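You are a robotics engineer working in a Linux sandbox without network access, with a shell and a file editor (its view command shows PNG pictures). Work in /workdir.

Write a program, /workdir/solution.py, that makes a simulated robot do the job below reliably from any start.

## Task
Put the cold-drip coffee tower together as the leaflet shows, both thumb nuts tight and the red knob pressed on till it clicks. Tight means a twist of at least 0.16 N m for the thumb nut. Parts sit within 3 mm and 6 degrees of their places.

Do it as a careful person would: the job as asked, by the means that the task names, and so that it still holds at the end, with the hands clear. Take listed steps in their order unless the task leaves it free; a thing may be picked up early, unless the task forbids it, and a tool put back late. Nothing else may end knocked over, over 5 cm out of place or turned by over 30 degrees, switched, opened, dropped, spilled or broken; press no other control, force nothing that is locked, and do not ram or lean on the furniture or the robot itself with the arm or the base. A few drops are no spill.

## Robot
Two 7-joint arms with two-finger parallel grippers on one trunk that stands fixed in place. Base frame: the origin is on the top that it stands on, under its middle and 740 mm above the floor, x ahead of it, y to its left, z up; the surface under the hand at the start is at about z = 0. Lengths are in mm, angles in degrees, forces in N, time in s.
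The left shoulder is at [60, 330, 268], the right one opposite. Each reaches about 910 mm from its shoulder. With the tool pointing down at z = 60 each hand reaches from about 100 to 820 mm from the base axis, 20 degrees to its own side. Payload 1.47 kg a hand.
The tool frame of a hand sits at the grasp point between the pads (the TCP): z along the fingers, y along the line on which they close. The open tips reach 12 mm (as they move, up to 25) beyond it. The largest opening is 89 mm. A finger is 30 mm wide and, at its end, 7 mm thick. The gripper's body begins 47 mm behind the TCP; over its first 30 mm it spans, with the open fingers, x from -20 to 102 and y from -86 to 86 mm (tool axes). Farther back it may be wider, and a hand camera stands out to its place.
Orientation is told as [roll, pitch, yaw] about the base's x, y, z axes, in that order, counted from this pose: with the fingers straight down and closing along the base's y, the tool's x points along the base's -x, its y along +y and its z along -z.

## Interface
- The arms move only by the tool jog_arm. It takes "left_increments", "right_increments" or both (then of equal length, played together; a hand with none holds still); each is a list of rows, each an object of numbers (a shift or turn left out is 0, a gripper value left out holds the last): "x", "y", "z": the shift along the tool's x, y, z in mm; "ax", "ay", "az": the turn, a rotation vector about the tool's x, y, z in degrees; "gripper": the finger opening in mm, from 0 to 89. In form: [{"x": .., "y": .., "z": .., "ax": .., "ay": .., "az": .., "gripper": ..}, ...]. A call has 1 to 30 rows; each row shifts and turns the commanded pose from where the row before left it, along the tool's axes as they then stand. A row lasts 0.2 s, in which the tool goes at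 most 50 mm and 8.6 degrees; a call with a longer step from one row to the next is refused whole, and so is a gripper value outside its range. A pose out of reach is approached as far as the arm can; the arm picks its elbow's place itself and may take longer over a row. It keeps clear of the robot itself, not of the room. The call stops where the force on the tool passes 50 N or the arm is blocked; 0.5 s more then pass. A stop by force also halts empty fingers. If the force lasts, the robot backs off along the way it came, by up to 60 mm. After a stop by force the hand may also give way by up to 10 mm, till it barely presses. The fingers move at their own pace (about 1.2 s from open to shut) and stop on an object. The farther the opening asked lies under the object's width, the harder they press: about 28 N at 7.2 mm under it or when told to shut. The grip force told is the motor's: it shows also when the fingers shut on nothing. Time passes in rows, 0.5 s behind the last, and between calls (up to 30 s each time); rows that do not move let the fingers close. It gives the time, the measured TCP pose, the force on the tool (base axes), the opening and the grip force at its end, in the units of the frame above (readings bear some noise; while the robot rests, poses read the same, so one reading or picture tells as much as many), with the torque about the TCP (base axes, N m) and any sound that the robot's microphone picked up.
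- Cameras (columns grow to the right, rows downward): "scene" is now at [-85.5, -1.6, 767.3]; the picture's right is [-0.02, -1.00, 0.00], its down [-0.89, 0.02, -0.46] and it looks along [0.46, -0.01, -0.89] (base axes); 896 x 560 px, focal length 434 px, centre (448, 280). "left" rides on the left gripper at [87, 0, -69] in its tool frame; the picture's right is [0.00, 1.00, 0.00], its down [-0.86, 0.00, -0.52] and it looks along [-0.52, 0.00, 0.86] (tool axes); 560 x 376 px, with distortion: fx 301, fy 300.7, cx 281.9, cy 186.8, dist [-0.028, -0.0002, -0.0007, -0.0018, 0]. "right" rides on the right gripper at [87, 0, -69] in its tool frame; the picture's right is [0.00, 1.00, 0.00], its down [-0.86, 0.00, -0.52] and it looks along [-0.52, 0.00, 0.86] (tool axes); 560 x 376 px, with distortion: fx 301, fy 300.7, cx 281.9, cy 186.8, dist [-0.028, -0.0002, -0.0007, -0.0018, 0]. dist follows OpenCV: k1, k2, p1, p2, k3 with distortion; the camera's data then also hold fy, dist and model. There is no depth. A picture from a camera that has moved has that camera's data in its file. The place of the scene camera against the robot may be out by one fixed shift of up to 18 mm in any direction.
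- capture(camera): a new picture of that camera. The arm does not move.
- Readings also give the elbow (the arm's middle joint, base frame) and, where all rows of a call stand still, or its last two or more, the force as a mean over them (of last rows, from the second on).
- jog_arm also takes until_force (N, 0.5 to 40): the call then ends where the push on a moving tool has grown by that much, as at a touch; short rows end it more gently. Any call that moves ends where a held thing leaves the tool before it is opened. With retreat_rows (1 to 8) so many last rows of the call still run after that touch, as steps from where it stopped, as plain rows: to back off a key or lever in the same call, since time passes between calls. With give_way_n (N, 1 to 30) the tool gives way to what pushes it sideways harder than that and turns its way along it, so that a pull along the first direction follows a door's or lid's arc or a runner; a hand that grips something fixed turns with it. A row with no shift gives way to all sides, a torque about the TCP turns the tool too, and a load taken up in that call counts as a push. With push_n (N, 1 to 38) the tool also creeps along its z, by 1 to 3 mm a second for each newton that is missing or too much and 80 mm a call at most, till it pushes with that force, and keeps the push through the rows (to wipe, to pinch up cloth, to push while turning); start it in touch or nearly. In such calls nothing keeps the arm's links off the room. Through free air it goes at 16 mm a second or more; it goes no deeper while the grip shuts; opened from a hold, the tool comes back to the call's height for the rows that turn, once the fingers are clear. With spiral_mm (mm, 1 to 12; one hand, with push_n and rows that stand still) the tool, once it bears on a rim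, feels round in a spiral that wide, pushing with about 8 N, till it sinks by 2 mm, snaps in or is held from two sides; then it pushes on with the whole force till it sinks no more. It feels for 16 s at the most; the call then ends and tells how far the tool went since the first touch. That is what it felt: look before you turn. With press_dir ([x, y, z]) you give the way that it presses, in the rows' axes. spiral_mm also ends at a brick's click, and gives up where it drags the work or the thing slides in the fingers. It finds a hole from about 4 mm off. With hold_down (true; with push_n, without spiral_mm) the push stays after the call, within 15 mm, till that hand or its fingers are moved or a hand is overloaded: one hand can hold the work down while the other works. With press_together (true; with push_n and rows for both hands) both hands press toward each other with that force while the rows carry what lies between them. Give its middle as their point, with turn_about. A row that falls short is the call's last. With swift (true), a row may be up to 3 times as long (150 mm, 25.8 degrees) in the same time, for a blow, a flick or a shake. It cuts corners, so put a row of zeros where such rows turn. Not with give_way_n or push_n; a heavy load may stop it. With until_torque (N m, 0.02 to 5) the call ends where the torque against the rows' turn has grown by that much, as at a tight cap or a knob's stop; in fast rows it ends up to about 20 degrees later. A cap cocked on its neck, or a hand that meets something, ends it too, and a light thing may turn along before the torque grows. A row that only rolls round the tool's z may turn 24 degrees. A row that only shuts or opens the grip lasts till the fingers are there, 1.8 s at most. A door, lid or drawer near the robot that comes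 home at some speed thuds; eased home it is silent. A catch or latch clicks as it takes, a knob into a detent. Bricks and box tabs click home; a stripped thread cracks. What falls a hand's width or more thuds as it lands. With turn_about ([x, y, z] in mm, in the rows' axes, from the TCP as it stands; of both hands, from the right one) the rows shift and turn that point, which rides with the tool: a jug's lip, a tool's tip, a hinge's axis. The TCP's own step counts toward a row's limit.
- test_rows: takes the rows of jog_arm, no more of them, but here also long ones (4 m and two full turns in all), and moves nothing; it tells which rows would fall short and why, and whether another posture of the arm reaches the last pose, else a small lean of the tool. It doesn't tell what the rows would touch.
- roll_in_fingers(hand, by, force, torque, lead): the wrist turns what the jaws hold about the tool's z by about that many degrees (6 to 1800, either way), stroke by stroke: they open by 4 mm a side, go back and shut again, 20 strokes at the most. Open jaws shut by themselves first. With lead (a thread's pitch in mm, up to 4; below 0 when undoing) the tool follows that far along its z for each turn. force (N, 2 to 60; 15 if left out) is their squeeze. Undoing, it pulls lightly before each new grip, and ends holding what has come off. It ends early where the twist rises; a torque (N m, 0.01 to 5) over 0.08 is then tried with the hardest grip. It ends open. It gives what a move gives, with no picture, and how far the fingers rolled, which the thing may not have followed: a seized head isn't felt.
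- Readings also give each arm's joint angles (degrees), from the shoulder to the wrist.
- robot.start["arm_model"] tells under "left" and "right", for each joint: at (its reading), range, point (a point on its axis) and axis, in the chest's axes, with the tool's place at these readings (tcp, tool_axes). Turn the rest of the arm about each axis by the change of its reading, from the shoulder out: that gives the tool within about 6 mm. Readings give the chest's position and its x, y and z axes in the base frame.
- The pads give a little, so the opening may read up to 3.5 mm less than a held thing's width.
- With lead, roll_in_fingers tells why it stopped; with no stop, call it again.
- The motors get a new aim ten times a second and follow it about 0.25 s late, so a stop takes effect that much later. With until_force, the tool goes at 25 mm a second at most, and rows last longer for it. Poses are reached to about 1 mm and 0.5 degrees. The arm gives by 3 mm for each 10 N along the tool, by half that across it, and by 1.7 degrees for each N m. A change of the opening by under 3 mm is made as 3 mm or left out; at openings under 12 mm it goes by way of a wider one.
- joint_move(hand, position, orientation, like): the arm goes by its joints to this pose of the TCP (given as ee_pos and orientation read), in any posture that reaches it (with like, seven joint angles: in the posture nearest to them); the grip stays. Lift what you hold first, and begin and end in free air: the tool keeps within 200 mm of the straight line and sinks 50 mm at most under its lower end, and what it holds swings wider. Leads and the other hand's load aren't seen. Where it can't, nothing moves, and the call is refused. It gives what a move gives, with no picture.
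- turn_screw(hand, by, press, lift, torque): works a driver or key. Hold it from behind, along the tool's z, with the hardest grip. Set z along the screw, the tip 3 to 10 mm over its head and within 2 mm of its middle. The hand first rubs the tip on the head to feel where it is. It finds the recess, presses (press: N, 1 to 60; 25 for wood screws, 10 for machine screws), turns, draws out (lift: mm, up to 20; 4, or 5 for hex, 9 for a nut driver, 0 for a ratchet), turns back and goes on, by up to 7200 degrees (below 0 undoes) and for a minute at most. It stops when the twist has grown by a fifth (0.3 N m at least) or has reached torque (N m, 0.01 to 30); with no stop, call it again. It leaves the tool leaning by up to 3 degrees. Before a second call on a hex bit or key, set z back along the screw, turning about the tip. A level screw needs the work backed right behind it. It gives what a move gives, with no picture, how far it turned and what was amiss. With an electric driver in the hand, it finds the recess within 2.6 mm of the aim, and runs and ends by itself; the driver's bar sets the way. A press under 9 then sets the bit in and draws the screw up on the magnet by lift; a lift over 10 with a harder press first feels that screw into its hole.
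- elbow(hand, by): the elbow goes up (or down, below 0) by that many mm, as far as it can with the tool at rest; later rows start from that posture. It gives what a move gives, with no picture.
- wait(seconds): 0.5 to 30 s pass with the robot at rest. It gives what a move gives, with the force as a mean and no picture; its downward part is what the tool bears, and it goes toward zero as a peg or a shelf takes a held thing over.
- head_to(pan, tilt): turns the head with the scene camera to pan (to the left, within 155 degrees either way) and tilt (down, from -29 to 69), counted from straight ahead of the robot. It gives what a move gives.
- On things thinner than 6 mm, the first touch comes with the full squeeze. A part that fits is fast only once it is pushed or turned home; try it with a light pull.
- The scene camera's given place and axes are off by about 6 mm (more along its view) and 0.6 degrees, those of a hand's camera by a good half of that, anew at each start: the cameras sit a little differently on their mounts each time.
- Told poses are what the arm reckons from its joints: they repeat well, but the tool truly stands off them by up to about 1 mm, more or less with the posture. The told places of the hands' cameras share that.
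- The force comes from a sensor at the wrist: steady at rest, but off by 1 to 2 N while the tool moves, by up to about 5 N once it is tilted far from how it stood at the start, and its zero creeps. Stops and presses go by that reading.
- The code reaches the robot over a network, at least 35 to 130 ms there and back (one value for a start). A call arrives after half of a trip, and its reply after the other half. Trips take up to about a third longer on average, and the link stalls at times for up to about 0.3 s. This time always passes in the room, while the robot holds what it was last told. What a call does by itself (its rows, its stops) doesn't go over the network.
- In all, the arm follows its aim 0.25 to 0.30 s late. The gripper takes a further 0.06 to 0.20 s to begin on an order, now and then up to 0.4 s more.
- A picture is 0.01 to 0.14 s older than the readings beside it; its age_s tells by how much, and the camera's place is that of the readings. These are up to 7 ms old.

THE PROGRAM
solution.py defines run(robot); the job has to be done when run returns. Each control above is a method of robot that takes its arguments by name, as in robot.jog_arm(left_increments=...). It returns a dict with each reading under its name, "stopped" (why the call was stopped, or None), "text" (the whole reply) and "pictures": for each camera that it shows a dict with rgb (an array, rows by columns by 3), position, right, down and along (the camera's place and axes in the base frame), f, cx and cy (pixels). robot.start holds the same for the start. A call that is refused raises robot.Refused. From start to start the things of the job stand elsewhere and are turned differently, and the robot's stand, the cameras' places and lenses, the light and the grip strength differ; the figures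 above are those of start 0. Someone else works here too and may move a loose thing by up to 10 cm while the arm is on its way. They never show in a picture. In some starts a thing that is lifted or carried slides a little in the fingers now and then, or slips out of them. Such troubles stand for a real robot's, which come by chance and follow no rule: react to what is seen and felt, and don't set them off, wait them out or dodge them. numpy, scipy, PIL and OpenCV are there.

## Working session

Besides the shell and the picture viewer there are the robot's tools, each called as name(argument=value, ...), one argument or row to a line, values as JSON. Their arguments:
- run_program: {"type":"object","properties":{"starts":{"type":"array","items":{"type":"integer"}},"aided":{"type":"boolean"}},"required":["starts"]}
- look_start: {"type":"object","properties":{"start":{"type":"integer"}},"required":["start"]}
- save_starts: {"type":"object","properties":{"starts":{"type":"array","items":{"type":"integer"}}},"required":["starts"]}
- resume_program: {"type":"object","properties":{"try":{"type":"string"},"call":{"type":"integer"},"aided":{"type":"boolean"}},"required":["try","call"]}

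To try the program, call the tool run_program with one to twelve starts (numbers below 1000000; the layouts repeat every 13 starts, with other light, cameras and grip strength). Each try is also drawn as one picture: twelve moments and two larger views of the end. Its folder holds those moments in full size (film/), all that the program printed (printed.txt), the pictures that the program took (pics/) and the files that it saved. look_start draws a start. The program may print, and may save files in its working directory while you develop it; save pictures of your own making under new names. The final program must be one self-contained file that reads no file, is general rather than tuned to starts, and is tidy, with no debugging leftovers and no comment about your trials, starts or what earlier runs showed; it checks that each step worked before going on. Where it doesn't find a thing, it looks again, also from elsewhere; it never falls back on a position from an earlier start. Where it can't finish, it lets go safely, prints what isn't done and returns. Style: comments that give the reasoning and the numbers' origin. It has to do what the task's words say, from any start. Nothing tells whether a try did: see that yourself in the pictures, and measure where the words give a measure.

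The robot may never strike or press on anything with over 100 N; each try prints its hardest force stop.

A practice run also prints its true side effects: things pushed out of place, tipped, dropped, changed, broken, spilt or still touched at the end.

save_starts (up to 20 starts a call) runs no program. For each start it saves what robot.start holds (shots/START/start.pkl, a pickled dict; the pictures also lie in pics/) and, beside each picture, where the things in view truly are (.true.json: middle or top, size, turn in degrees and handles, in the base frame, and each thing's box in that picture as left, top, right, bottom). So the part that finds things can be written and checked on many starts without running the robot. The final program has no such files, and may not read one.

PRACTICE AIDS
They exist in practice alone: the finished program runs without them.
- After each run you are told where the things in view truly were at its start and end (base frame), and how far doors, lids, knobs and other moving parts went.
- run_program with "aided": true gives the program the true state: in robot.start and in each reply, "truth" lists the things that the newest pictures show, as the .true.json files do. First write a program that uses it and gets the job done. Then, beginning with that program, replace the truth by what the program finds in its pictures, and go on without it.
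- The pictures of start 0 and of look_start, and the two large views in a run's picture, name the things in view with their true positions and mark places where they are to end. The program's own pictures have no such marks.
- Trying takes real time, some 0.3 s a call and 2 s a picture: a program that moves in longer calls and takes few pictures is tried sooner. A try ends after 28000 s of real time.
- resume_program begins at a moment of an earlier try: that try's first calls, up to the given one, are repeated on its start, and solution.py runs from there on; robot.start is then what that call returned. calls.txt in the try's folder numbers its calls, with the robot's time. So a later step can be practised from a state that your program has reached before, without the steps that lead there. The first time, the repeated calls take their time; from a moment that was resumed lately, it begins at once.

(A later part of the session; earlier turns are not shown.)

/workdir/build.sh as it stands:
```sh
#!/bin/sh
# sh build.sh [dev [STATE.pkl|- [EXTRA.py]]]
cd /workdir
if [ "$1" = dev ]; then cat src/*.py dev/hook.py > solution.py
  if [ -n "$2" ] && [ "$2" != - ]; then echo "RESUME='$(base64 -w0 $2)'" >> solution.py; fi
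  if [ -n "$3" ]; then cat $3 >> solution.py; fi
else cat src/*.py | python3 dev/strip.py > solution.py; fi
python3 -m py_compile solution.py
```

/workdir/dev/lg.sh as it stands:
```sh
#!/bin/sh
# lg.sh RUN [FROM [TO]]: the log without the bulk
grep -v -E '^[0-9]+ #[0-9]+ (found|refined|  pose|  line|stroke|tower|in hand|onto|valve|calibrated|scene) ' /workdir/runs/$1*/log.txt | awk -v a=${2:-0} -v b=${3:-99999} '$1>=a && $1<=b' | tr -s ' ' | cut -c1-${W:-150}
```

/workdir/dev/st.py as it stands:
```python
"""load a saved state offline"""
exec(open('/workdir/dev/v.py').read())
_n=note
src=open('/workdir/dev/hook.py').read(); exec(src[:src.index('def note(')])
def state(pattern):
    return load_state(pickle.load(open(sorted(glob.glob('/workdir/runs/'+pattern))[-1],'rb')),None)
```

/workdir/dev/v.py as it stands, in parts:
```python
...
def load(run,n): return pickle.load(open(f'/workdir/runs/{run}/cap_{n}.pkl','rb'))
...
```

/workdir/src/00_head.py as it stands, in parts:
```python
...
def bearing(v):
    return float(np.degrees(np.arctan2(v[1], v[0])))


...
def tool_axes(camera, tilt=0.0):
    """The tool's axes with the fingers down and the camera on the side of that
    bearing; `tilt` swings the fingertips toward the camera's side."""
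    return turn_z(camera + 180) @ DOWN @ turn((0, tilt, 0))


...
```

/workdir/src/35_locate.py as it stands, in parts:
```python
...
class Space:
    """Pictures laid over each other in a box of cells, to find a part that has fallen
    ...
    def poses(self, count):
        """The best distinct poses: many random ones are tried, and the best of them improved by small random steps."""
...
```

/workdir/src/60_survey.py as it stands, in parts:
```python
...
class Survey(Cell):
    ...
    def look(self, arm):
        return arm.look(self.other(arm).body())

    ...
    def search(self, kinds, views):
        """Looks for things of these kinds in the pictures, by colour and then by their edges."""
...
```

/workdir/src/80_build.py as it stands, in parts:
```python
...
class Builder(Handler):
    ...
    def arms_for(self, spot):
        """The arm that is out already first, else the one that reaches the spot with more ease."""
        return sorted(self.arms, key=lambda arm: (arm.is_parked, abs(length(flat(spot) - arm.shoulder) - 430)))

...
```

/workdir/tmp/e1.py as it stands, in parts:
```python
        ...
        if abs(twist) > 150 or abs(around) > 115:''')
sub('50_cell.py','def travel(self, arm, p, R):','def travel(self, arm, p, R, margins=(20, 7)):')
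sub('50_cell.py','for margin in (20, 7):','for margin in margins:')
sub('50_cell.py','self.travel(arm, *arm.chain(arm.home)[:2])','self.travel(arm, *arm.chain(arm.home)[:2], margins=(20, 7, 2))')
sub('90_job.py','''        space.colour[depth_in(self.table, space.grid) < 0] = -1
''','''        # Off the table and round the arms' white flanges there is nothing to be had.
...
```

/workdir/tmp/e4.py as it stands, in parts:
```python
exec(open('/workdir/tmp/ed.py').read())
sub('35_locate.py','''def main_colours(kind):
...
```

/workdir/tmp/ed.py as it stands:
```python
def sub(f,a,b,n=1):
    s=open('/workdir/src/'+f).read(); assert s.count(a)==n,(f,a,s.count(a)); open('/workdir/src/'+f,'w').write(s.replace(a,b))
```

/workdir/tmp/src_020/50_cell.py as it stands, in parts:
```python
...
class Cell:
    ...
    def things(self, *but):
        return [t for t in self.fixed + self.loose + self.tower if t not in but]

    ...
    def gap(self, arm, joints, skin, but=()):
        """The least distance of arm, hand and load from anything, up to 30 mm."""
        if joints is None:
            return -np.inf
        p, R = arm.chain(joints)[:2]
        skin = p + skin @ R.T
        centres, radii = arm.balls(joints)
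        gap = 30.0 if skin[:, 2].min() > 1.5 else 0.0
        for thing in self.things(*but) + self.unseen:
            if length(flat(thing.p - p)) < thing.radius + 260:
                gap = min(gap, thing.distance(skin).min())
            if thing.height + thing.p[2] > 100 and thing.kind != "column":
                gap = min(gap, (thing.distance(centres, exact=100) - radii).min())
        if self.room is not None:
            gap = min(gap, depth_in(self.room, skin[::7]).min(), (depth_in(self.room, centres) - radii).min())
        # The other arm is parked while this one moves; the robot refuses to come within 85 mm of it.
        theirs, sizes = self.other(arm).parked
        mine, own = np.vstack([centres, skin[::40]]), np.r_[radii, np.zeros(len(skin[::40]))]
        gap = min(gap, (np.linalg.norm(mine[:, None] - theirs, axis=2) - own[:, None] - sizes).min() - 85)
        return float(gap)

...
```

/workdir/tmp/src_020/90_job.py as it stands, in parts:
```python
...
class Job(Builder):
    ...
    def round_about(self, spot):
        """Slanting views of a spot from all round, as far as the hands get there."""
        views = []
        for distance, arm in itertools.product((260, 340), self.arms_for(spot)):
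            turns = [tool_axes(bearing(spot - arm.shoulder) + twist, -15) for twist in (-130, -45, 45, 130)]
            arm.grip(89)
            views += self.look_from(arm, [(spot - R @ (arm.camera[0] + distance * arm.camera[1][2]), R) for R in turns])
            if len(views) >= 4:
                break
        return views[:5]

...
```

```bash
cd /workdir; cat > tmp/e5.py <<'EOF'
exec(open('/workdir/tmp/ed.py').read())
f='50_cell.py'
sub(f,"the robot refuses to come within 85 mm of it.","the robot refuses to come within 100 mm of it.")
sub(f,"- sizes).min() - 85)","- sizes).min() - 100)")
f='90_job.py'
sub(f,'''        for distance, arm in itertools.product((260, 340), self.arms_for(spot)):
            turns = [tool_axes(bearing(spot - arm.shoulder) + twist, -15) for twist in (-130, -45, 45, 130)]
''','''        for (distance, tilt), arm in itertools.product(((260, -15), (340, -15), (300, 10)), self.arms_for(spot)):
            turns = [tool_axes(bearing(spot - arm.shoulder) + twist, tilt) for twist in (-130, -45, 45, 130)]
''')
EOF
python3 tmp/e5.py; cat > tmp/a.py <<'EOF'
exec(open('/workdir/dev/st.py').read())
import resource
rss=lambda: resource.getrusage(resource.RUSAGE_SELF).ru_maxrss//1024
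j=state('020_start196/state_08t2*')
print(rss()); t0=time.time()
views=[look('020_start196',i).view for i in range(102,126)]
print(rss(),time.time()-t0)
j.loose=[t for t in j.loose if t.kind=='leaflet']
j.search(['tank','holder','lid','knob','nut'],views); print(rss(),time.time()-t0,[(t.kind,t.p) for t in j.loose])
space = Space('nut', views, j.things(), (-100, -700, -3), (950, 700, 80), 6.0); print(rss(),time.time()-t0)
print([p.middle for p in space.poses(5)]); print(rss(),time.time()-t0)
EOF
python3 tmp/a.py & python3 dev/t_plan.py 0 1 2 3 4 5 6 7 8 9 10 11 12; wait
```

```text
82
185 1.5534312725067139
224 11.895124435424805 [('leaflet', array([660.,  10.,   0.])), ('tank', array([ 472.81, -104.15,   -0.07])), ('holder', array([ 385.28, -202.19,    0.09])), ('valve', array([ 386.4 , -242.48,    6.  ])), ('lid', array([ 165.18, -119.65,   -0.04])), ('knob', array([  58.24, -201.39,   -0.01])), ('nut', array([185.96,   5.58,   0.02]))]
279 17.454184532165527
[array([ 380.08, -175.05,   21.91]), array([ 380.98, -174.93,   17.15]), array([ 383.13, -175.53,   20.26]), array([ 382.24, -176.04,   26.75]), array([ 381.9 , -176.15,   21.81])]
279 19.883018732070923
0 31s cara:l 9/4, funn:r 10/4, waln:l 9/2, cyli:l 10/8, filt:l(-15) 9->370,180,z-0(-14)lean0, filt:l 10/8, dish:l 10/8, beec:r 9/7, nut:l(-15) 9/8, nut:r 10/8, tank:r(-15) 9/8, valv:r 10/8, lid:l 8/8, knob:l 9/8
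1 40s cara:r 9/5, funn:r 9/5, waln:l 8/2, cyli:l 10/8, filt:l(-30) 9->340,180,z-0(-29)lean0, filt:l 9/8, dish:r 10/8, beec:r 9/8, nut:r 10/8, nut:l(-30) 8->190,0,z-0(-29)lean0, nut:l 10/8, tank:r 10/8, valv:r 10/8, lid:r 9/8, knob:r(-30) 8->190,0,z-0(-29)lean0, knob:l 10/8
2 34s cara:r 9/5, funn:r 9/5, waln:l 9/2, cyli:l(-15) 9/8, filt:r 10/8, dish:r 9/8, tank:r(-15) 9->400,120,z-0(-14)lean0, beec:r[-20] 8/7, nut:r 10/8, nut:r(-15) 9/8, tank:l 10/8, valv:r 9/8, lid:r(-30) 9/8, knob:r 10/8
3 32s cara:l 9/2, funn:r 9/4, waln:r 9/2, cyli:r 10/7, filt:r(-15) 9->310,0,z-0(-14)lean0, filt:l 10/7, dish:r 10/7, beec:r 10/7, nut:l 9/8, nut:l 10/7, tank:l(15) 8/8, valv:l 9/8, lid:r 9/7, knob:r 9/7
4 35s cara:l 9/3, funn:l 10/5, waln:l(-15) 8->400,-360,z-0(-14)lean0, waln:r 9/2, cyli:l 10/7, filt:l 10/7, dish:r(-15) 6/7, tank:l 10->400,30,z0(0)lean0, beec:r 9/7, nut:l(-30) 9->220,-119,z-0(-29)lean0, nut:l 10/7, nut:r 10/8, tank:l 10/7, valv:r 9/8, lid:r(-15) 9/8, knob:r 9/8
5 41s cara:l(-30) 9/4, funn:l(-15) 8->190,90,z-0(-14)lean0, funn:r 10/5, waln:r 8/1, cyli:l 10/7, filt:l 10/7, dish:l 9/7, beec:l 10/7, nut:l(-30) 9->249,0,z-0(-29)lean0, nut:r 9/7, nut:r 10/7, tank:l 9/7, valv:r 10/7, lid:l 10/7, knob:l(-15) 9/7
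6 28s cara:l 9/4, funn:l 10/4, waln:l 9/2, cyli:l 10/8, filt:l 9/8, dish:r 9/8, beec:l -3/7, nut:r(-15) 8/8, nut:r 9/8, tank:r 10/8, valv:r 10/8, lid:r(-30) 9/8, knob:r 4/8
7 27s cara:r 9/4, funn:l 9/4, waln:l(15)[40] 7/8, cyli:l(-15) 9/7, filt:l 10/8, dish:l 7/8, beec:r(-15)[20] 8/7, nut:r 10/8, nut:l 10/8, tank:r 10/8, valv:r 10/8, lid:r 9/8, knob:r(-15) 9/8
8 22s cara:l 10/4, funn:l 9/4, waln:l(-30) 8->280,330,z-0(-29)lean0, waln:l[20] 9/3, cyli:l 10/8, filt:l 9/8, dish:r 9/8, beec:l 9/7, nut:r 10/8, nut:l(-15) 9/8, tank:r 10/8, valv:r 10/8, lid:l 10/8, knob:l 10/8
9 39s cara:r 9/4, funn:l 9/6, waln:l 8/2, cyli:l 10/8, filt:l(-15) 9->430,60,z-0(-14)lean0, filt:l 10/8, dish:r 10/8, beec:l 9/8, nut:l(-15) 9/8, nut:r 9/8, tank:r(-30) 9/8, valv:r 10/8, lid:r(-15) 9/8, knob:r(-15) 10/8
10 29s cara:l 9/3, funn:r 10/6, waln:l(15)[-20] 7->310,-360,z-0(14)lean0, waln:r 8/2, cyli:l 10/8, filt:l(-30) 8->460,180,z-0(-29)lean0, filt:l 10/8, dish:l 10/8, tank:l 10->430,270,z0(0)lean0, beec:l 9/7, nut:l 10/7, nut:r 10/8, tank:l 10/8, valv:r 10/8, lid:l 10/8, knob:r 10/8
11 25s carafe:THE CARAFE IS NOWHERE TO BE SEEN, funn:l 9/3, waln:l 10/2, cyli:l(-30) 8/7, filt:l 9/7, dish:l(-15) 4/7, beec:r 9/6, nut:r 10/7, nut:r 10/7, tank:r(-15) 9/7, valv:r 10/7, lid:r 9/7, knob:r 9/7
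12 48s cara:l(-30) 9/4, funn:r(-15) 9->340,-360,z-0(-14)lean0, funn:r 9/5, waln:l 9/2, cyli:l 9/8, filt:l 9/8, dish:l 9/8, beec:l 9/8, nut:r(-15) 9/8, nut:l 9/8, tank:r 10/8, valv:r 10/8, lid:l 10/8, knob:r(-30) 9->400,120,z-0(-29)lean0, knob:l 10/8
```

```bash
cd /workdir; sh build.sh dev; cp -r src tmp/src_021
```

```text
(no output)
```

run_program(
  starts=[209,203,204,218,219,207],
  aided=true,
)

```text
start 209: the program ran to its end; ended at 1210 s after 699 calls; force stops 0; side effects: none; picture: runs/021_start209/film.png
truly, at the start (base frame, mm): tower base middle [331.0, -3.0, 109.0], turned -89.0 degrees; glass carafe middle [375.0, 135.0, 31.0], turned -95.0 degrees; drip funnel middle [470.0, 74.0, 9.0], turned 78.0 degrees; walnut shelf middle [300.0, 274.0, 5.0], turned 107.0 degrees; grounds cylinder middle [462.0, 240.0, 29.0], turned -66.0 degrees; spreader dish middle [213.0, 51.0, 8.0], turned 176.0 degrees; beech shelf middle [312.0, -369.0, 5.0], turned -144.0 degrees; water tank middle [473.0, -104.0, 39.0], turned -95.0 degrees; drip valve middle [386.0, -242.0, 60.0], turned -88.0 degrees; tank lid middle [165.0, -120.0, 8.0], turned 94.0 degrees; thumb nut middle [90.0, 225.0, 9.0], turned 78.0 degrees; thumb nut middle [218.0, 126.0, 9.0], turned 28.0 degrees; valve knob middle [58.0, -201.0, 8.0], turned 75.0 degrees; draining holder middle [385.0, -202.0, 16.0], turned -88.0 degrees; leaflet middle [659.0, 17.0, 133.0], turned -79.0 degrees
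truly, at the end (base frame, mm): tower base middle [331.0, -3.0, 109.0], turned -89.0 degrees; glass carafe middle [331.0, -3.0, 47.0], turned -94.0 degrees; drip funnel middle [331.0, -2.0, 80.0], turned 98.0 degrees; walnut shelf middle [331.0, -2.0, 123.0], turned 91.0 degrees; grounds cylinder middle [331.0, -3.0, 127.0], turned -106.0 degrees; stemmed filter middle [331.0, -4.0, 138.0], turned 120.0 degrees; spreader dish middle [332.0, -4.0, 158.0], turned 156.0 degrees; beech shelf middle [332.0, -3.0, 201.0], turned -89.0 degrees; water tank middle [332.0, -3.0, 225.0], turned -75.0 degrees; drip valve middle [332.0, -3.0, 232.0], turned -55.0 degrees; tank lid middle [332.0, -3.0, 265.0], turned 82.0 degrees; thumb nut middle [330.0, 55.0, 215.0], turned 50.0 degrees; thumb nut middle [332.0, -61.0, 215.0], turned -14.0 degrees; valve knob middle [332.0, -3.0, 284.0], turned 58.0 degrees
The tower is built, both nuts are tight and the knob has clicked.

start 203: the program ran to its end; ended at 1523 s after 842 calls; force stops 0; side effects: none; picture: runs/021_start203/film.png
truly, at the start (base frame, mm): tower base middle [317.0, 15.0, 109.0], turned -91.0 degrees; glass carafe middle [452.0, 232.0, 31.0], turned 10.0 degrees; drip funnel middle [209.0, 115.0, 9.0], turned -105.0 degrees; walnut shelf middle [200.0, 277.0, 5.0], turned -89.0 degrees; grounds cylinder middle [462.0, 16.0, 29.0], turned -2.0 degrees; stemmed filter middle [352.0, 183.0, 36.0], turned -5.0 degrees; spreader dish middle [133.0, 15.0, 8.0], turned 138.0 degrees; beech shelf middle [287.0, -189.0, 5.0], turned 104.0 degrees; water tank middle [457.0, -287.0, 39.0], turned -118.0 degrees; drip valve middle [391.0, -209.0, 60.0], turned -91.0 degrees; tank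 lid middle [145.0, -73.0, 8.0], turned 5.0 degrees; thumb nut middle [140.0, 101.0, 9.0], turned -16.0 degrees; thumb nut middle [43.0, 161.0, 9.0], turned 80.0 degrees; valve knob middle [452.0, 114.0, 8.0], turned 11.0 degrees; draining holder middle [392.0, -169.0, 16.0], turned -91.0 degrees; leaflet middle [638.0, 45.0, 133.0], turned -95.0 degrees
truly, at the end (base frame, mm): tower base middle [318.0, 14.0, 109.0], turned -91.0 degrees; glass carafe middle [317.0, 15.0, 47.0], turned -50.0 degrees; drip funnel middle [318.0, 14.0, 80.0], turned -115.0 degrees; walnut shelf middle [318.0, 15.0, 123.0], turned -91.0 degrees; grounds cylinder middle [319.0, 14.0, 127.0], turned -12.0 degrees; spreader dish middle [319.0, 14.0, 158.0], turned 128.0 degrees; beech shelf middle [318.0, 14.0, 201.0], turned 89.0 degrees; water tank middle [319.0, 15.0, 225.0], turned -78.0 degrees; drip valve middle [319.0, 15.0, 232.0], turned -61.0 degrees; tank lid middle [318.0, 15.0, 265.0], turned 35.0 degrees; thumb nut middle [317.0, -44.0, 215.0], turned -43.0 degrees; thumb nut middle [319.0, 72.0, 215.0], turned 89.0 degrees; valve knob middle [319.0, 15.0, 284.0], turned -9.0 degrees
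At the carafe: the fingers didn't close on the carafe.
At the dish: the dish doesn't show where it was expected.
At the dish: the dish doesn't show where it was expected.
At the nut: the nut doesn't seem to sit right.
The tower is built, both nuts are tight and the knob has clicked.

start 204: the program ran to its end; ended at 1247 s after 703 calls; force stops 0; side effects: none; picture: runs/021_start204/film.png
truly, at the start (base frame, mm): tower base middle [290.0, 0.0, 109.0], turned -76.0 degrees; glass carafe middle [443.0, 50.0, 31.0], turned 20.0 degrees; drip funnel middle [115.0, -44.0, 9.0], turned 168.0 degrees; walnut shelf middle [315.0, 269.0, 5.0], turned 77.0 degrees; grounds cylinder middle [440.0, 208.0, 29.0], turned -143.0 degrees; stemmed filter middle [220.0, 242.0, 36.0], turned -150.0 degrees; spreader dish middle [124.0, 68.0, 8.0], turned -1.0 degrees; beech shelf middle [271.0, -192.0, 5.0], turned -105.0 degrees; water tank middle [121.0, -200.0, 39.0], turned 113.0 degrees; drip valve middle [433.0, -235.0, 60.0], turned -81.0 degrees; tank lid middle [105.0, -147.0, 8.0], turned -138.0 degrees; thumb nut middle [351.0, -323.0, 9.0], turned -159.0 degrees; thumb nut middle [117.0, 122.0, 9.0], turned 9.0 degrees; valve knob middle [397.0, -49.0, 8.0], turned 158.0 degrees; draining holder middle [427.0, -195.0, 16.0], turned -81.0 degrees; leaflet middle [639.0, 82.0, 133.0], turned -95.0 degrees
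truly, at the end (base frame, mm): tower base middle [289.0, 0.0, 109.0], turned -76.0 degrees; glass carafe middle [290.0, 1.0, 47.0], turned 50.0 degrees; drip funnel middle [290.0, 0.0, 80.0], turned 118.0 degrees; walnut shelf middle [290.0, 0.0, 123.0], turned 104.0 degrees; grounds cylinder middle [291.0, 0.0, 127.0], turned 177.0 degrees; stemmed filter middle [291.0, -1.0, 138.0], turned 180.0 degrees; spreader dish middle [291.0, -1.0, 158.0], turned -22.0 degrees; beech shelf middle [290.0, 0.0, 201.0], turned -76.0 degrees; water tank middle [290.0, 0.0, 225.0], turned 103.0 degrees; drip valve middle [290.0, 0.0, 232.0], turned -41.0 degrees; tank lid middle [290.0, 0.0, 265.0], turned -167.0 degrees; thumb nut middle [275.0, 57.0, 215.0], turned -121.0 degrees; thumb nut middle [304.0, -56.0, 215.0], turned 0.0 degrees; valve knob middle [290.0, 0.0, 284.0], turned 169.0 degrees
At the nut: the nut doesn't seem to sit right.
The tower is built, both nuts are tight and the knob has clicked.

start 218: the program ran to its end; ended at 1536 s after 859 calls; force stops 0; side effects: none; picture: runs/021_start218/film.png
truly, at the start (base frame, mm): tower base middle [321.0, 93.0, 109.0], turned -86.0 degrees; glass carafe middle [323.0, 482.0, 31.0], turned -22.0 degrees; drip funnel middle [155.0, 105.0, 9.0], turned -149.0 degrees; walnut shelf middle [218.0, 290.0, 5.0], turned 120.0 degrees; grounds cylinder middle [451.0, 147.0, 29.0], turned 108.0 degrees; stemmed filter middle [48.0, 242.0, 36.0], turned 155.0 degrees; spreader dish middle [425.0, 309.0, 8.0], turned 102.0 degrees; beech shelf middle [249.0, -128.0, 5.0], turned -98.0 degrees; water tank middle [259.0, -85.0, 49.0], turned -33.0 degrees; drip valve middle [412.0,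 -134.0, 60.0], turned -102.0 degrees; tank lid middle [112.0, -92.0, 8.0], turned -116.0 degrees; thumb nut middle [454.0, 75.0, 9.0], turned 53.0 degrees; thumb nut middle [412.0, -218.0, 9.0], turned -68.0 degrees; valve knob middle [207.0, 43.0, 8.0], turned -62.0 degrees; draining holder middle [421.0, -95.0, 16.0], turned -102.0 degrees; leaflet middle [658.0, 76.0, 133.0], turned -87.0 degrees
truly, at the end (base frame, mm): tower base middle [322.0, 94.0, 109.0], turned -86.0 degrees; glass carafe middle [322.0, 93.0, 47.0], turned -161.0 degrees; drip funnel middle [323.0, 94.0, 80.0], turned -150.0 degrees; walnut shelf middle [323.0, 93.0, 123.0], turned -86.0 degrees; grounds cylinder middle [323.0, 93.0, 127.0], turned 98.0 degrees; spreader dish middle [324.0, 93.0, 158.0], turned 61.0 degrees; beech shelf middle [322.0, 93.0, 201.0], turned -87.0 degrees; water tank middle [323.0, 93.0, 225.0], turned -13.0 degrees; drip valve middle [323.0, 93.0, 232.0], turned -71.0 degrees; tank lid middle [323.0, 92.0, 265.0], turned -97.0 degrees; thumb nut middle [326.0, 36.0, 215.0], turned 14.0 degrees; thumb nut middle [318.0, 151.0, 215.0], turned -65.0 degrees; valve knob middle [323.0, 93.0, 284.0], turned -71.0 degrees
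At the carafe: the fingers didn't close on the carafe.
At the nut: the nut doesn't seem to sit right.
The tower is built, both nuts are tight and the knob has clicked.

start 219: the program ran to its end; ended at 1584 s after 885 calls; force stops 0; side effects: none; picture: runs/021_start219/film.png
truly, at the start (base frame, mm): tower base middle [338.0, 185.0, 109.0], turned -10.0 degrees; drip funnel middle [133.0, 83.0, 9.0], turned 35.0 degrees; walnut shelf middle [462.0, 403.0, 5.0], turned 174.0 degrees; grounds cylinder middle [195.0, 274.0, 29.0], turned -172.0 degrees; stemmed filter middle [373.0, 302.0, 36.0], turned 96.0 degrees; spreader dish middle [57.0, 173.0, 8.0], turned -71.0 degrees; beech shelf middle [225.0, -14.0, 5.0], turned -97.0 degrees; water tank middle [125.0, -157.0, 39.0], turned 83.0 degrees; drip valve middle [387.0, -66.0, 60.0], turned -99.0 degrees; tank lid middle [209.0, -148.0, 8.0], turned -4.0 degrees; thumb nut middle [313.0, 30.0, 9.0], turned -103.0 degrees; thumb nut middle [353.0, -158.0, 9.0], turned -19.0 degrees; valve knob middle [397.0, -121.0, 8.0], turned 153.0 degrees; draining holder middle [393.0, -26.0, 16.0], turned -99.0 degrees; leaflet middle [652.0, 15.0, 133.0], turned -100.0 degrees
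truly, at the end (base frame, mm): tower base middle [337.0, 184.0, 109.0], turned -10.0 degrees; glass carafe middle [338.0, 183.0, 47.0], turned -20.0 degrees; drip funnel middle [338.0, 183.0, 80.0], turned 65.0 degrees; walnut shelf middle [337.0, 184.0, 123.0], turned 170.0 degrees; grounds cylinder middle [337.0, 184.0, 127.0], turned 37.0 degrees; spreader dish middle [336.0, 185.0, 158.0], turned -112.0 degrees; beech shelf middle [338.0, 184.0, 201.0], turned -10.0 degrees; water tank middle [338.0, 185.0, 225.0], turned 132.0 degrees; drip valve middle [338.0, 185.0, 232.0], turned -80.0 degrees; tank lid middle [338.0, 185.0, 265.0], turned 28.0 degrees; thumb nut middle [395.0, 174.0, 215.0], turned -124.0 degrees; thumb nut middle [280.0, 194.0, 215.0], turned 1.0 degrees; valve knob middle [338.0, 185.0, 284.0], turned 143.0 degrees
At the walnut: the walnut slipped out of the fingers.
At the dish: the dish doesn't seem to sit right.
At the dish: the dish doesn't seem to sit right.
At the valve: the valve slipped out of the fingers.
At the lid: the lid slipped out of the fingers.
The tower is built, both nuts are tight and the knob has clicked.

start 207: the program ran to its end; ended at 1240 s after 673 calls; force stops 0; side effects: none; picture: runs/021_start207/film.png
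truly, at the start (base frame, mm): tower base middle [310.0, 3.0, 109.0], turned 152.0 degrees; glass carafe middle [143.0, 216.0, 31.0], turned 101.0 degrees; drip funnel middle [239.0, -221.0, 9.0], turned 37.0 degrees; walnut shelf middle [467.0, 147.0, 5.0], turned 91.0 degrees; grounds cylinder middle [353.0, 301.0, 29.0], turned -95.0 degrees; stemmed filter middle [240.0, 201.0, 36.0], turned 149.0 degrees; spreader dish middle [330.0, 206.0, 8.0], turned -160.0 degrees; beech shelf middle [319.0, -185.0, 5.0], turned -90.0 degrees; water tank middle [157.0, 37.0, 39.0], turned 80.0 degrees; drip valve middle [450.0, -252.0, 60.0], turned -71.0 degrees; tank lid middle [131.0, -67.0, 8.0], turned 48.0 degrees; thumb nut middle [458.0, -16.0, 9.0], turned 82.0 degrees; thumb nut middle [481.0, 33.0, 9.0], turned -140.0 degrees; valve knob middle [191.0, -300.0, 8.0], turned -88.0 degrees; draining holder middle [437.0, -214.0, 16.0], turned -71.0 degrees; leaflet middle [630.0, 30.0, 133.0], turned -95.0 degrees
truly, at the end (base frame, mm): tower base middle [310.0, 4.0, 109.0], turned 152.0 degrees; glass carafe middle [310.0, 4.0, 47.0], turned 30.0 degrees; drip funnel middle [310.0, 4.0, 80.0], turned -53.0 degrees; walnut shelf middle [311.0, 3.0, 123.0], turned 152.0 degrees; grounds cylinder middle [311.0, 3.0, 127.0], turned -135.0 degrees; stemmed filter middle [312.0, 2.0, 138.0], turned 138.0 degrees; spreader dish middle [312.0, 2.0, 158.0], turned 170.0 degrees; beech shelf middle [311.0, 3.0, 201.0], turned -28.0 degrees; water tank middle [312.0, 3.0, 225.0], turned 80.0 degrees; drip valve middle [312.0, 4.0, 232.0], turned -31.0 degrees; tank lid middle [312.0, 4.0, 265.0], turned 78.0 degrees; thumb nut middle [362.0, -24.0, 215.0], turned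 62.0 degrees; thumb nut middle [259.0, 31.0, 215.0], turned -161.0 degrees; valve knob middle [312.0, 4.0, 284.0], turned -18.0 degrees
The tower is built, both nuts are tight and the knob has clicked.
```

```bash
cd /workdir; for r in 203 204 218; do echo == $r; sh dev/lg.sh 021_start$r | grep -B7 -A4 TROUBLE | cut -c1-130; done
```

```text
== 203
138 #23 STEP 0 0
138 #23 plan carafe left [ 0. 0. 45. 350. 65.] 9.88 True
172 #25 hover 0.63 [451.97 232.71 -0.1 ] 0.00
186 #25 TROUBLE the fingers didn't close on the carafe []
186 #25 STEP 0 1
223 #33 plan carafe left [ 0. 0. 45. 0. 65.] 9.79 True
240 #35 hover 0.62 [515.52 306.48 -0.07] 0.00
250 #36 held 0.58 [-0.92 -0.09 75.81] 0.43 43.90
--
540 #64 held 0.89 [-0.7 -0.07 82.81] -0.14 5.90
542 #64 place [ 0. 0. 6. 310. 18.] 7.92
570 #66 down True -0.54 [318.2 15.1 184.3] [-0.8 0.2 0.8]
577 #67 check 0.91 [ 0.54 -1.41 101.54] 0.87
577 #67 STEP 5 0
577 #67 plan dish right [ 0. 0. 46. 40. 66.] 9.24 True
594 #69 hover 0.21 [127.94 9.59 0.01] 0.00
594 #69 TROUBLE the dish doesn't show where it was expected []
594 #69 STEP 5 1
637 #77 plan dish right [ 0. 0. 46. 50. 66.] 9.35 True
653 #79 hover 0.23 [128.17 9.3 -0.02] 0.00
653 #79 TROUBLE the dish doesn't show where it was expected []
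653 #79 STEP 5 2
751 #91 located dish [128.17 9.3 20. ] 4 0.87615234 [133.19 14.73 7.42] 0.02
751 #91 plan dish left [ 0. 0. 46. 320. 66.] 9.11 True
780 #93 hover 0.75 [133.24 14.71 0.03] 0.00
--
870 #103 STEP 7 0
870 #103 plan nut right [ 0. 0. 24. 60. 44.] 9.69 True
888 #105 hover 0.53 [140.61 102.24 -0.06] 0.00
898 #106 held 0.23 [-1.09 -0.57 29.67] 0.10 23.10
901 #106 place [ 0. 0. 24. 50. 36.] 7.80
918 #108 down True 0.65 [317.5 -41.7 241.7] [-0.2 0.6 0.3]
924 #109 check 0.35 [-56.76 -0.71 210.96] 0.19
924 #109 TROUBLE the nut doesn't seem to sit right []
924 #109 STEP 7 1
959 #114 located nut [316.67 -43.02 219.86] 4 1.0920599 [316.79 -43.19 220.77] 0.16
1114 #122 pull -0.02 True 125.97 [-1.8 2. 0.1] -0.13
1117 #122 pulled [-2. 4.2 0. ] 0.06
== 204
769 #77 plan nut right [ 0. 0. 24. 0. 44.] 9.35 True
780 #79 hover 0.53 [ 353.89 -323.9 0.02] 0.00
789 #80 held 0.79 [-2.6 -0.02 29.97] -0.12 23.50
792 #80 place [ 0. 0. 24. 60. 36.] 7.88
808 #82 down True 3.87 [277.8 58.8 245.4] [-1.1 -0.7 1.8]
812 #82 eased -0.23 [277.9 58.8 241.3] [0.3 0.5 7.9]
818 #83 check 0.31 [ 58.57 -0.7 211.13] 0.14
818 #83 TROUBLE the nut doesn't seem to sit right []
818 #83 STEP 8 1
855 #88 located nut [276.65 57.01 220.03] 4 1.0576773 [276.39 56.05 220.84] 0.07
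1005 #96 pull 0.05 True 134.23 [-0.3 3.3 1.6] -0.20
1009 #96 pulled [-1.2 -0.2 1.7] 0.26
== 218
217 #31 STEP 0 0
217 #31 plan carafe left [ 0. 0. 45. 30. 65.] 9.42 True
226 #33 hover 0.63 [322.16 482.1 0.26] -0.00
239 #33 TROUBLE the fingers didn't close on the carafe []
239 #33 STEP 0 1
274 #41 plan carafe left [ 0. 0. 45. 20. 65.] 9.43 True
289 #43 hover 0.60 [365.57 413.31 0.36] -0.00
299 #44 held 0.56 [-0.17 0.04 76.36] 0.42 44.50
--
994 #104 STEP 8 0
994 #104 plan nut right [ 0. 0. 24. 20. 44.] 9.72 True
1006 #106 hover 0.39 [ 404.15 -219.6 0.1 ] 0.00
1016 #107 held 0.42 [-4.27 -0.48 29.53] 0.10 23.90
1018 #107 place [ 0. 0. 24. 60. 36.] 7.35
1038 #109 down True -0.03 [318.3 153.8 241. ] [-0.8 0.6 0.6]
1044 #110 check 0.06 [ 58.52 0.2 211.31] 0.23
1044 #110 TROUBLE the nut doesn't seem to sit right []
1044 #110 STEP 8 1
1096 #117 located nut [315.73 150.73 220.21] 5 0.94190747 [324.22 161.25 216.61] 25.88
1140 #124 plan nut left [ 0. 0. 24. 0. 44.] 9.10 True
1165 #127 held 0.48 [-0.1 -0. 30.02] -2.07 23.60
```

```bash
cd /workdir; sh dev/lg.sh 021_start219 | grep -B9 -A5 TROUBLE | cut -c1-130
```

```text
238 #32 held 0.79 [ 0.36 -0.19 30.57] -0.24 47.50
240 #32 place [ 0. 0. 48. 320. 60.] 3.33
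266 #34 down True -0.40 [337.5 184.1 101.4] [-0.1 0.1 1.1]
274 #35 check 0.82 [-0.57 0.68 70.36] 0.62
274 #35 STEP 2 0
274 #35 plan walnut left [ 0. 0. 58. 354.18 78. ] 9.76 True
283 #37 hover 0.83 [461.24 402.8 0.18] 174.18
293 #38 held 0.91 [ 0.1 -0.03 23.45] -0.02 58.10
296 #38 place [ 0. 0. 58. 349.71 70. ] 1.93
298 #38 TROUBLE the walnut slipped out of the fingers ['thud']
298 #38 STEP 2 1
329 #42 located walnut [442.84 300.18 20. ] 4 0.95412076 [460.36 343.42 5.19] 0.07
329 #42 plan walnut left [ 0. 0. 58. -1.59 78. ] 9.86 True
341 #44 hover 0.87 [459.93 343.69 0.2 ] -1.58
350 #45 held 0.90 [ 0.39 -0.01 24.07] 0.06 58.10
--
511 #61 STEP 5 0
511 #61 plan dish left [-30. 0. 46. 290. 66.] 8.52 True
524 #63 hover 0.68 [ 56.89 173.72 -0.09] 0.00
534 #64 held 0.54 [ 3.93 0.04 32.67] -29.95 46.00
536 #64 place [-30. 0. 46. 260. 58.] 4.64
555 #66 down True 23.56 [335.7 166.2 203.8] [0.6 0.3 0. ]
560 #66 eased 6.26 [335.5 166.4 186.5] [0.3 0.9 9.6]
564 #67 down True 6.16 [335.4 166.6 186.4] [0.8 1.1 1.4]
570 #68 check 0.20 [ 0.42 5. 150.23] 0.12
570 #68 TROUBLE the dish doesn't seem to sit right []
570 #68 STEP 5 1
596 #73 located dish [336.54 180.03 157.73] 4 0.9173594 [336.56 180.68 165.28] 22.38
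649 #80 plan dish left [ 0. 0. 46. 330. 66.] 9.47 True
670 #83 held 0.67 [-0.15 -0.13 30.31] -0.26 45.50
673 #83 place [ 0. 0. 46. 330. 58.] 7.46
689 #85 down True 24.23 [337. 177.2 204.5] [0.8 0.4 0.1]
693 #85 eased 23.93 [337.5 177. 204.2] [1.2 0.3 9.5]
699 #86 down True 7.29 [336.7 177.4 187. ] [1.9 1. 0.6]
705 #87 check 0.24 [ -0.39 7.81 149.76] 3.50
705 #87 TROUBLE the dish doesn't seem to sit right []
705 #87 STEP 5 2
732 #92 located dish [336.83 176.64 157.25] 4 0.8997845 [339.05 180.89 165.09] 21.27
785 #99 plan dish right [ 0. 0. 46. 40. 66.] 8.98 True
806 #102 held 0.64 [-2.4 -0.39 31.03] 0.20 46.00
809 #102 place [ 0. 0. 46. 40. 58.] 6.97
--
1221 #129 hover 0.65 [ 124.39 -157.89 0.09] 0.00
1230 #130 held 0.78 [13.89 -0.06 70.89] -15.10 55.20
1233 #130 place [-15. 0. 56. 120. 68.] 6.52
1257 #132 down True 0.53 [334.7 188.4 258.5] [-0.8 -0.3 -0.3]
1264 #133 check 0.39 [ -1.44 0.79 186.33] 0.22
1264 #133 STEP 10 0
1264 #133 plan valve right [ 0. 0. 8. 40. 28.] 9.98 True
1270 #135 hover 0.84 [386.91 -65.63 5.91] -0.00
1281 #136 held 0.62 [ -1.41 -0.08 111.92] -0.15 7.90
1286 #136 TROUBLE the valve slipped out of the fingers []
1286 #136 STEP 10 1
1325 #142 located valve [385.99 -65.96 20. ] 5 0.770672 [386.95 -62.64 60.63] 4.37
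1325 #142 plan valve right [ 0. 0. 8. 40. 28.] 9.96 True
1366 #145 held 0.69 [ -1.95 -0.31 113.45] 0.68 7.90
1369 #145 place [ 0. 0. 8. 60. 20.] 7.17
1394 #147 down True -0.18 [337.5 185.4 291.3] [-0.5 -0.1 0.1]
1400 #148 check 0.72 [ -0.28 -1.91 177.93] 0.47
1400 #148 STEP 11 0
1400 #148 plan lid right [ 0. 0. 56. 50. 76.] 9.07 True
1410 #150 hover 0.78 [ 208.54 -148.58 0.03] -0.00
1419 #151 held 0.70 [-1.26 -0.03 29.22] -0.06 55.20
1421 #151 place [ 0. 0. 56. 60. 68.] 7.16
1423 #151 TROUBLE the lid slipped out of the fingers ['thud']
1423 #151 STEP 11 1
1458 #156 located lid [ 220.4 -134.08 20. ] 5 0.8708854 [ 216.69 -137.29 8.13] 2.41
1458 #156 plan lid left [ 0. 0. 56. 290. 76.] 9.62 True
1481 #158 hover 0.95 [ 216.41 -136.64 -0.12] 153.82
1489 #159 held 0.71 [-0.49 -0.07 29.33] -0.13 55.70
```

```bash
cd /workdir; awk '$1>=470 && $1<=850' runs/021_start219/log.txt | grep -v -E "pose|found|refined" | cut -c1-140; cat dev/show.py | head -30; cat > tmp/a.py <<'EOF'
exec(open('/workdir/dev/v.py').read())
for i in (60,61,65,66,67,68,69,84,85,86,87,103,104,105,106):
    d=pickle.load(open(f'/workdir/runs/021_start219/look_{i:03d}.pkl','rb'))
    print(i,round(d['state']['t']),[(t['name'][-6:],t['centre'],t['tilt']) for t in d['truth'] or [] if t['name'] in('spreader dish','stemmed filter','grounds cylinder')])
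EOF
python3 tmp/a.py
```

```text
478 #58 held 0.87 [-0.34 -0.16 82.57] -0.18 5.90
480 #58 place [  0.   0.   6. 330.  18.] 7.43
484 #59 in hand [1.01 0.93 0.9  0.9 ] [-0.11  0.12 -0.04] [ 0.03  0.05 -0.  ]
484 #59 tower 0.75 [337.78 184.82  -0.  ] 169.84
490 #60 in hand [1.   0.88 0.88 0.86] [ 0.09  0.02 -0.04] [ 0.02  0.04 -0.  ]
490 #60 tower 0.78 [337.73 184.71  -0.01] 169.79
490 #60 onto 0.68 [-0.9  -1.93 -0.02]
494 #60   line 1 [-0.31 -0.11  0.05] 0.00
504 #60 down True 0.05 [337.  184.1 184.7] [0.5 0.8 0.5]
511 #61 tower 0.82 [337.5  185.    -0.01] 169.68
511 #61 check 0.92 [  0.26   0.63 101.56] 0.83
511 #61 STEP 5 0
511 #61 plan dish left [-30.   0.  46. 290.  66.] 8.52 True
524 #63 hover 0.68 [ 56.89 173.72  -0.09] 0.00
534 #64 held 0.54 [ 3.93  0.04 32.67] -29.95 46.00
536 #64 place [-30.   0.  46. 260.  58.] 4.64
542 #65 in hand [0.81 0.68 0.16 0.64] [ 0.06 -0.15  0.  ] [ 0.02 -0.04 -0.  ]
542 #65 tower 0.72 [337.87 184.66  -0.09] 170.04
549 #66 in hand [0.8  0.69 0.17 0.65] [ 0.02 -0.01 -0.  ] [ 0.01 -0.03 -0.  ]
549 #66 tower 0.72 [337.77 184.98   0.14] 170.28
549 #66 onto 0.49 [-1.06 -4.31 -0.08]
553 #66   line 0 [-0.05 -0.39  0.24] 0.00
555 #66 down True 23.56 [335.7 166.2 203.8] [0.6 0.3 0. ]
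560 #66 eased 6.26 [335.5 166.4 186.5] [0.3 0.9 9.6]
561 #67 in hand [0.17 0.21 0.1  0.18] [-0.03  0.   -2.9 ] [ 0.   -0.01 -0.  ]
564 #67 down True 6.16 [335.4 166.6 186.4] [0.8 1.1 1.4]
570 #68 tower 0.74 [337.8  184.89   0.2 ] 170.21
570 #68 check 0.20 [  0.42   5.   150.23] 0.12
570 #68 TROUBLE the dish doesn't seem to sit right []
570 #68 STEP 5 1
596 #73 located dish [336.54 180.03 157.73] 4 0.9173594 [336.56 180.68 165.28] 22.38
649 #80 plan dish left [  0.   0.  46. 330.  66.] 9.47 True
670 #83 held 0.67 [-0.15 -0.13 30.31] -0.26 45.50
673 #83 place [  0.   0.  46. 330.  58.] 7.46
676 #84 in hand [0.76 0.65 0.15 0.6 ] [ 0.09 -0.06  0.02] [-0.05 -0.01  0.  ]
676 #84 tower 0.74 [337.4  184.8    0.02] 169.85
683 #85 in hand [0.76 0.67 0.16 0.6 ] [-0.04 -0.03  0.02] [-0.05 -0.04  0.  ]
683 #85 tower 0.78 [337.26 184.69   0.1 ] 169.81
683 #85 onto 0.38 [-0.48 -1.76 -0.01]
687 #85   line 0 [ 0.32 -0.14  0.37] 0.00
689 #85 down True 24.23 [337.  177.2 204.5] [0.8 0.4 0.1]
693 #85 eased 23.93 [337.5 177.  204.2] [1.2 0.3 9.5]
694 #86 in hand [0.51 0.36 0.18 0.61] [0.45 0.01 0.57] [-0.09 -3.68  0.  ]
699 #86 down True 7.29 [336.7 177.4 187. ] [1.9 1.  0.6]
705 #87 tower 0.80 [337.45 184.66   0.09] 169.83
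705 #87 check 0.24 [ -0.39   7.81 149.76] 3.50
705 #87 TROUBLE the dish doesn't seem to sit right []
705 #87 STEP 5 2
732 #92 located dish [336.83 176.64 157.25] 4 0.8997845 [339.05 180.89 165.09] 21.27
785 #99 plan dish right [ 0.  0. 46. 40. 66.] 8.98 True
806 #102 held 0.64 [-2.4  -0.39 31.03] 0.20 46.00
809 #102 place [ 0.  0. 46. 40. 58.] 6.97
812 #103 in hand [0.82 0.23 0.14 0.69] [ 0.04 -0.09 -0.03] [-0.11 -0.   -0.  ]
812 #103 tower 0.67 [336.68 185.22   0.02] 169.88
819 #104 in hand [0.85 0.17 0.12 0.73] [-0.07 -0.04  0.  ] [-0.11 -0.03  0.  ]
819 #104 tower 0.59 [336.52 185.19   0.04] 169.89
819 #104 onto 0.80 [ 0.07  4.98 -0.  ]
827 #104   line 3 [ 0.46 -0.21  0.06] 0.00
832 #104 down True 1.04 [337.7 184.7 182.1] [-0.7  0.   0.3]
838 #105 tower 0.61 [336.38 183.87  -0.  ] 170.23
838 #105 check 0.91 [  0.43   1.18 149.51] 0.13
838 #105 STEP 6 0
838 #105 plan beech left [  0.     0.    58.   263.56  78.  ] 9.45 True
"""show.py RUN:i[:x0,y0,x1,y1] ... -> tmp/a.png (overlay of held/tower)"""
import sys; exec(open('/workdir/dev/v.py').read())
ims=[]; S=int(os.environ.get('S',2)); per=int(os.environ.get('N',3))
for a in sys.argv[1:]:
    run,i,*b=a.split(':'); run=glob.glob(f'/workdir/runs/{run}*')[0].split('/')[-1] if not os.path.isdir('/workdir/runs/'+run) else run
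    o=look(run,int(i)); box=[int(x) for x in b[0].split(',')] if b else None
    ts=([o.held] if o.held else [])+([] if os.environ.get('H') else o.tower+[t for t in o.loose if t.kind!='leaflet'])
    im=overlay(o.view,[] if os.environ.get('RAW') else ts,S,box).copy(); cv2.putText(im,f'{run[-6:]}:{i}',(3,14),0,.5,(0,255,255),1); ims.append(im)
h=max(i.shape[0] for i in ims); w=max(i.shape[1] for i in ims)
ims=[cv2.copyMakeBorder(i,0,h-i.shape[0],0,w-i.shape[1],0) for i in ims]; per=min(per,len(ims))
ims+=[np.zeros_like(ims[0])]*(-len(ims)%per)
cv2.imwrite('/workdir/tmp/a.png',np.vstack([np.hstack(ims[k:k+per]) for k in range(0,len(ims),per)]))
60 490 [('linder', [337.0, 185.0, 127.0], 0), ('filter', [338.0, 187.0, 202.0], 0), ('r dish', [57.0, 173.0, 8.0], 0)]
61 508 [('linder', [337.0, 184.0, 127.0], 0), ('filter', [338.0, 184.0, 138.0], 0), ('r dish', [57.0, 173.0, 8.0], 0)]
65 542 [('linder', [337.0, 184.0, 127.0], 0), ('filter', [338.0, 184.0, 138.0], 0), ('r dish', [338.0, 182.0, 242.0], 0)]
66 549 [('linder', [337.0, 184.0, 127.0], 0), ('filter', [338.0, 184.0, 138.0], 0), ('r dish', [338.0, 181.0, 191.0], 0)]
67 561 [('linder', [338.0, 184.0, 127.0], 3), ('filter', [339.0, 193.0, 142.0], 17), ('r dish', [338.0, 179.0, 165.0], 24)]
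68 567 [('linder', [338.0, 184.0, 127.0], 0), ('filter', [338.0, 194.0, 141.0], 20), ('r dish', [337.0, 181.0, 165.0], 22)]
69 575 [('linder', [338.0, 184.0, 127.0], 0), ('filter', [338.0, 194.0, 141.0], 20), ('r dish', [337.0, 181.0, 165.0], 22)]
84 676 [('linder', [338.0, 184.0, 127.0], 0), ('filter', [338.0, 184.0, 138.0], 0), ('r dish', [338.0, 179.0, 241.0], 2)]
85 683 [('linder', [338.0, 184.0, 127.0], 0), ('filter', [338.0, 184.0, 138.0], 0), ('r dish', [337.0, 180.0, 191.0], 2)]
86 694 [('linder', [338.0, 184.0, 127.0], 0), ('filter', [339.0, 184.0, 138.0], 0), ('r dish', [338.0, 177.0, 181.0], 4)]
87 703 [('linder', [337.0, 184.0, 127.0], 0), ('filter', [331.0, 192.0, 141.0], 20), ('r dish', [339.0, 181.0, 165.0], 22)]
103 812 [('linder', [337.0, 184.0, 127.0], 0), ('filter', [337.0, 184.0, 138.0], 0), ('r dish', [339.0, 177.0, 242.0], 2)]
104 819 [('linder', [337.0, 184.0, 127.0], 0), ('filter', [337.0, 184.0, 138.0], 0), ('r dish', [338.0, 179.0, 191.0], 2)]
105 836 [('linder', [337.0, 184.0, 127.0], 0), ('filter', [337.0, 183.0, 138.0], 0), ('r dish', [338.0, 183.0, 158.0], 0)]
106 854 [('linder', [337.0, 184.0, 127.0], 0), ('filter', [337.0, 183.0, 138.0], 0), ('r dish', [338.0, 183.0, 158.0], 0)]
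```

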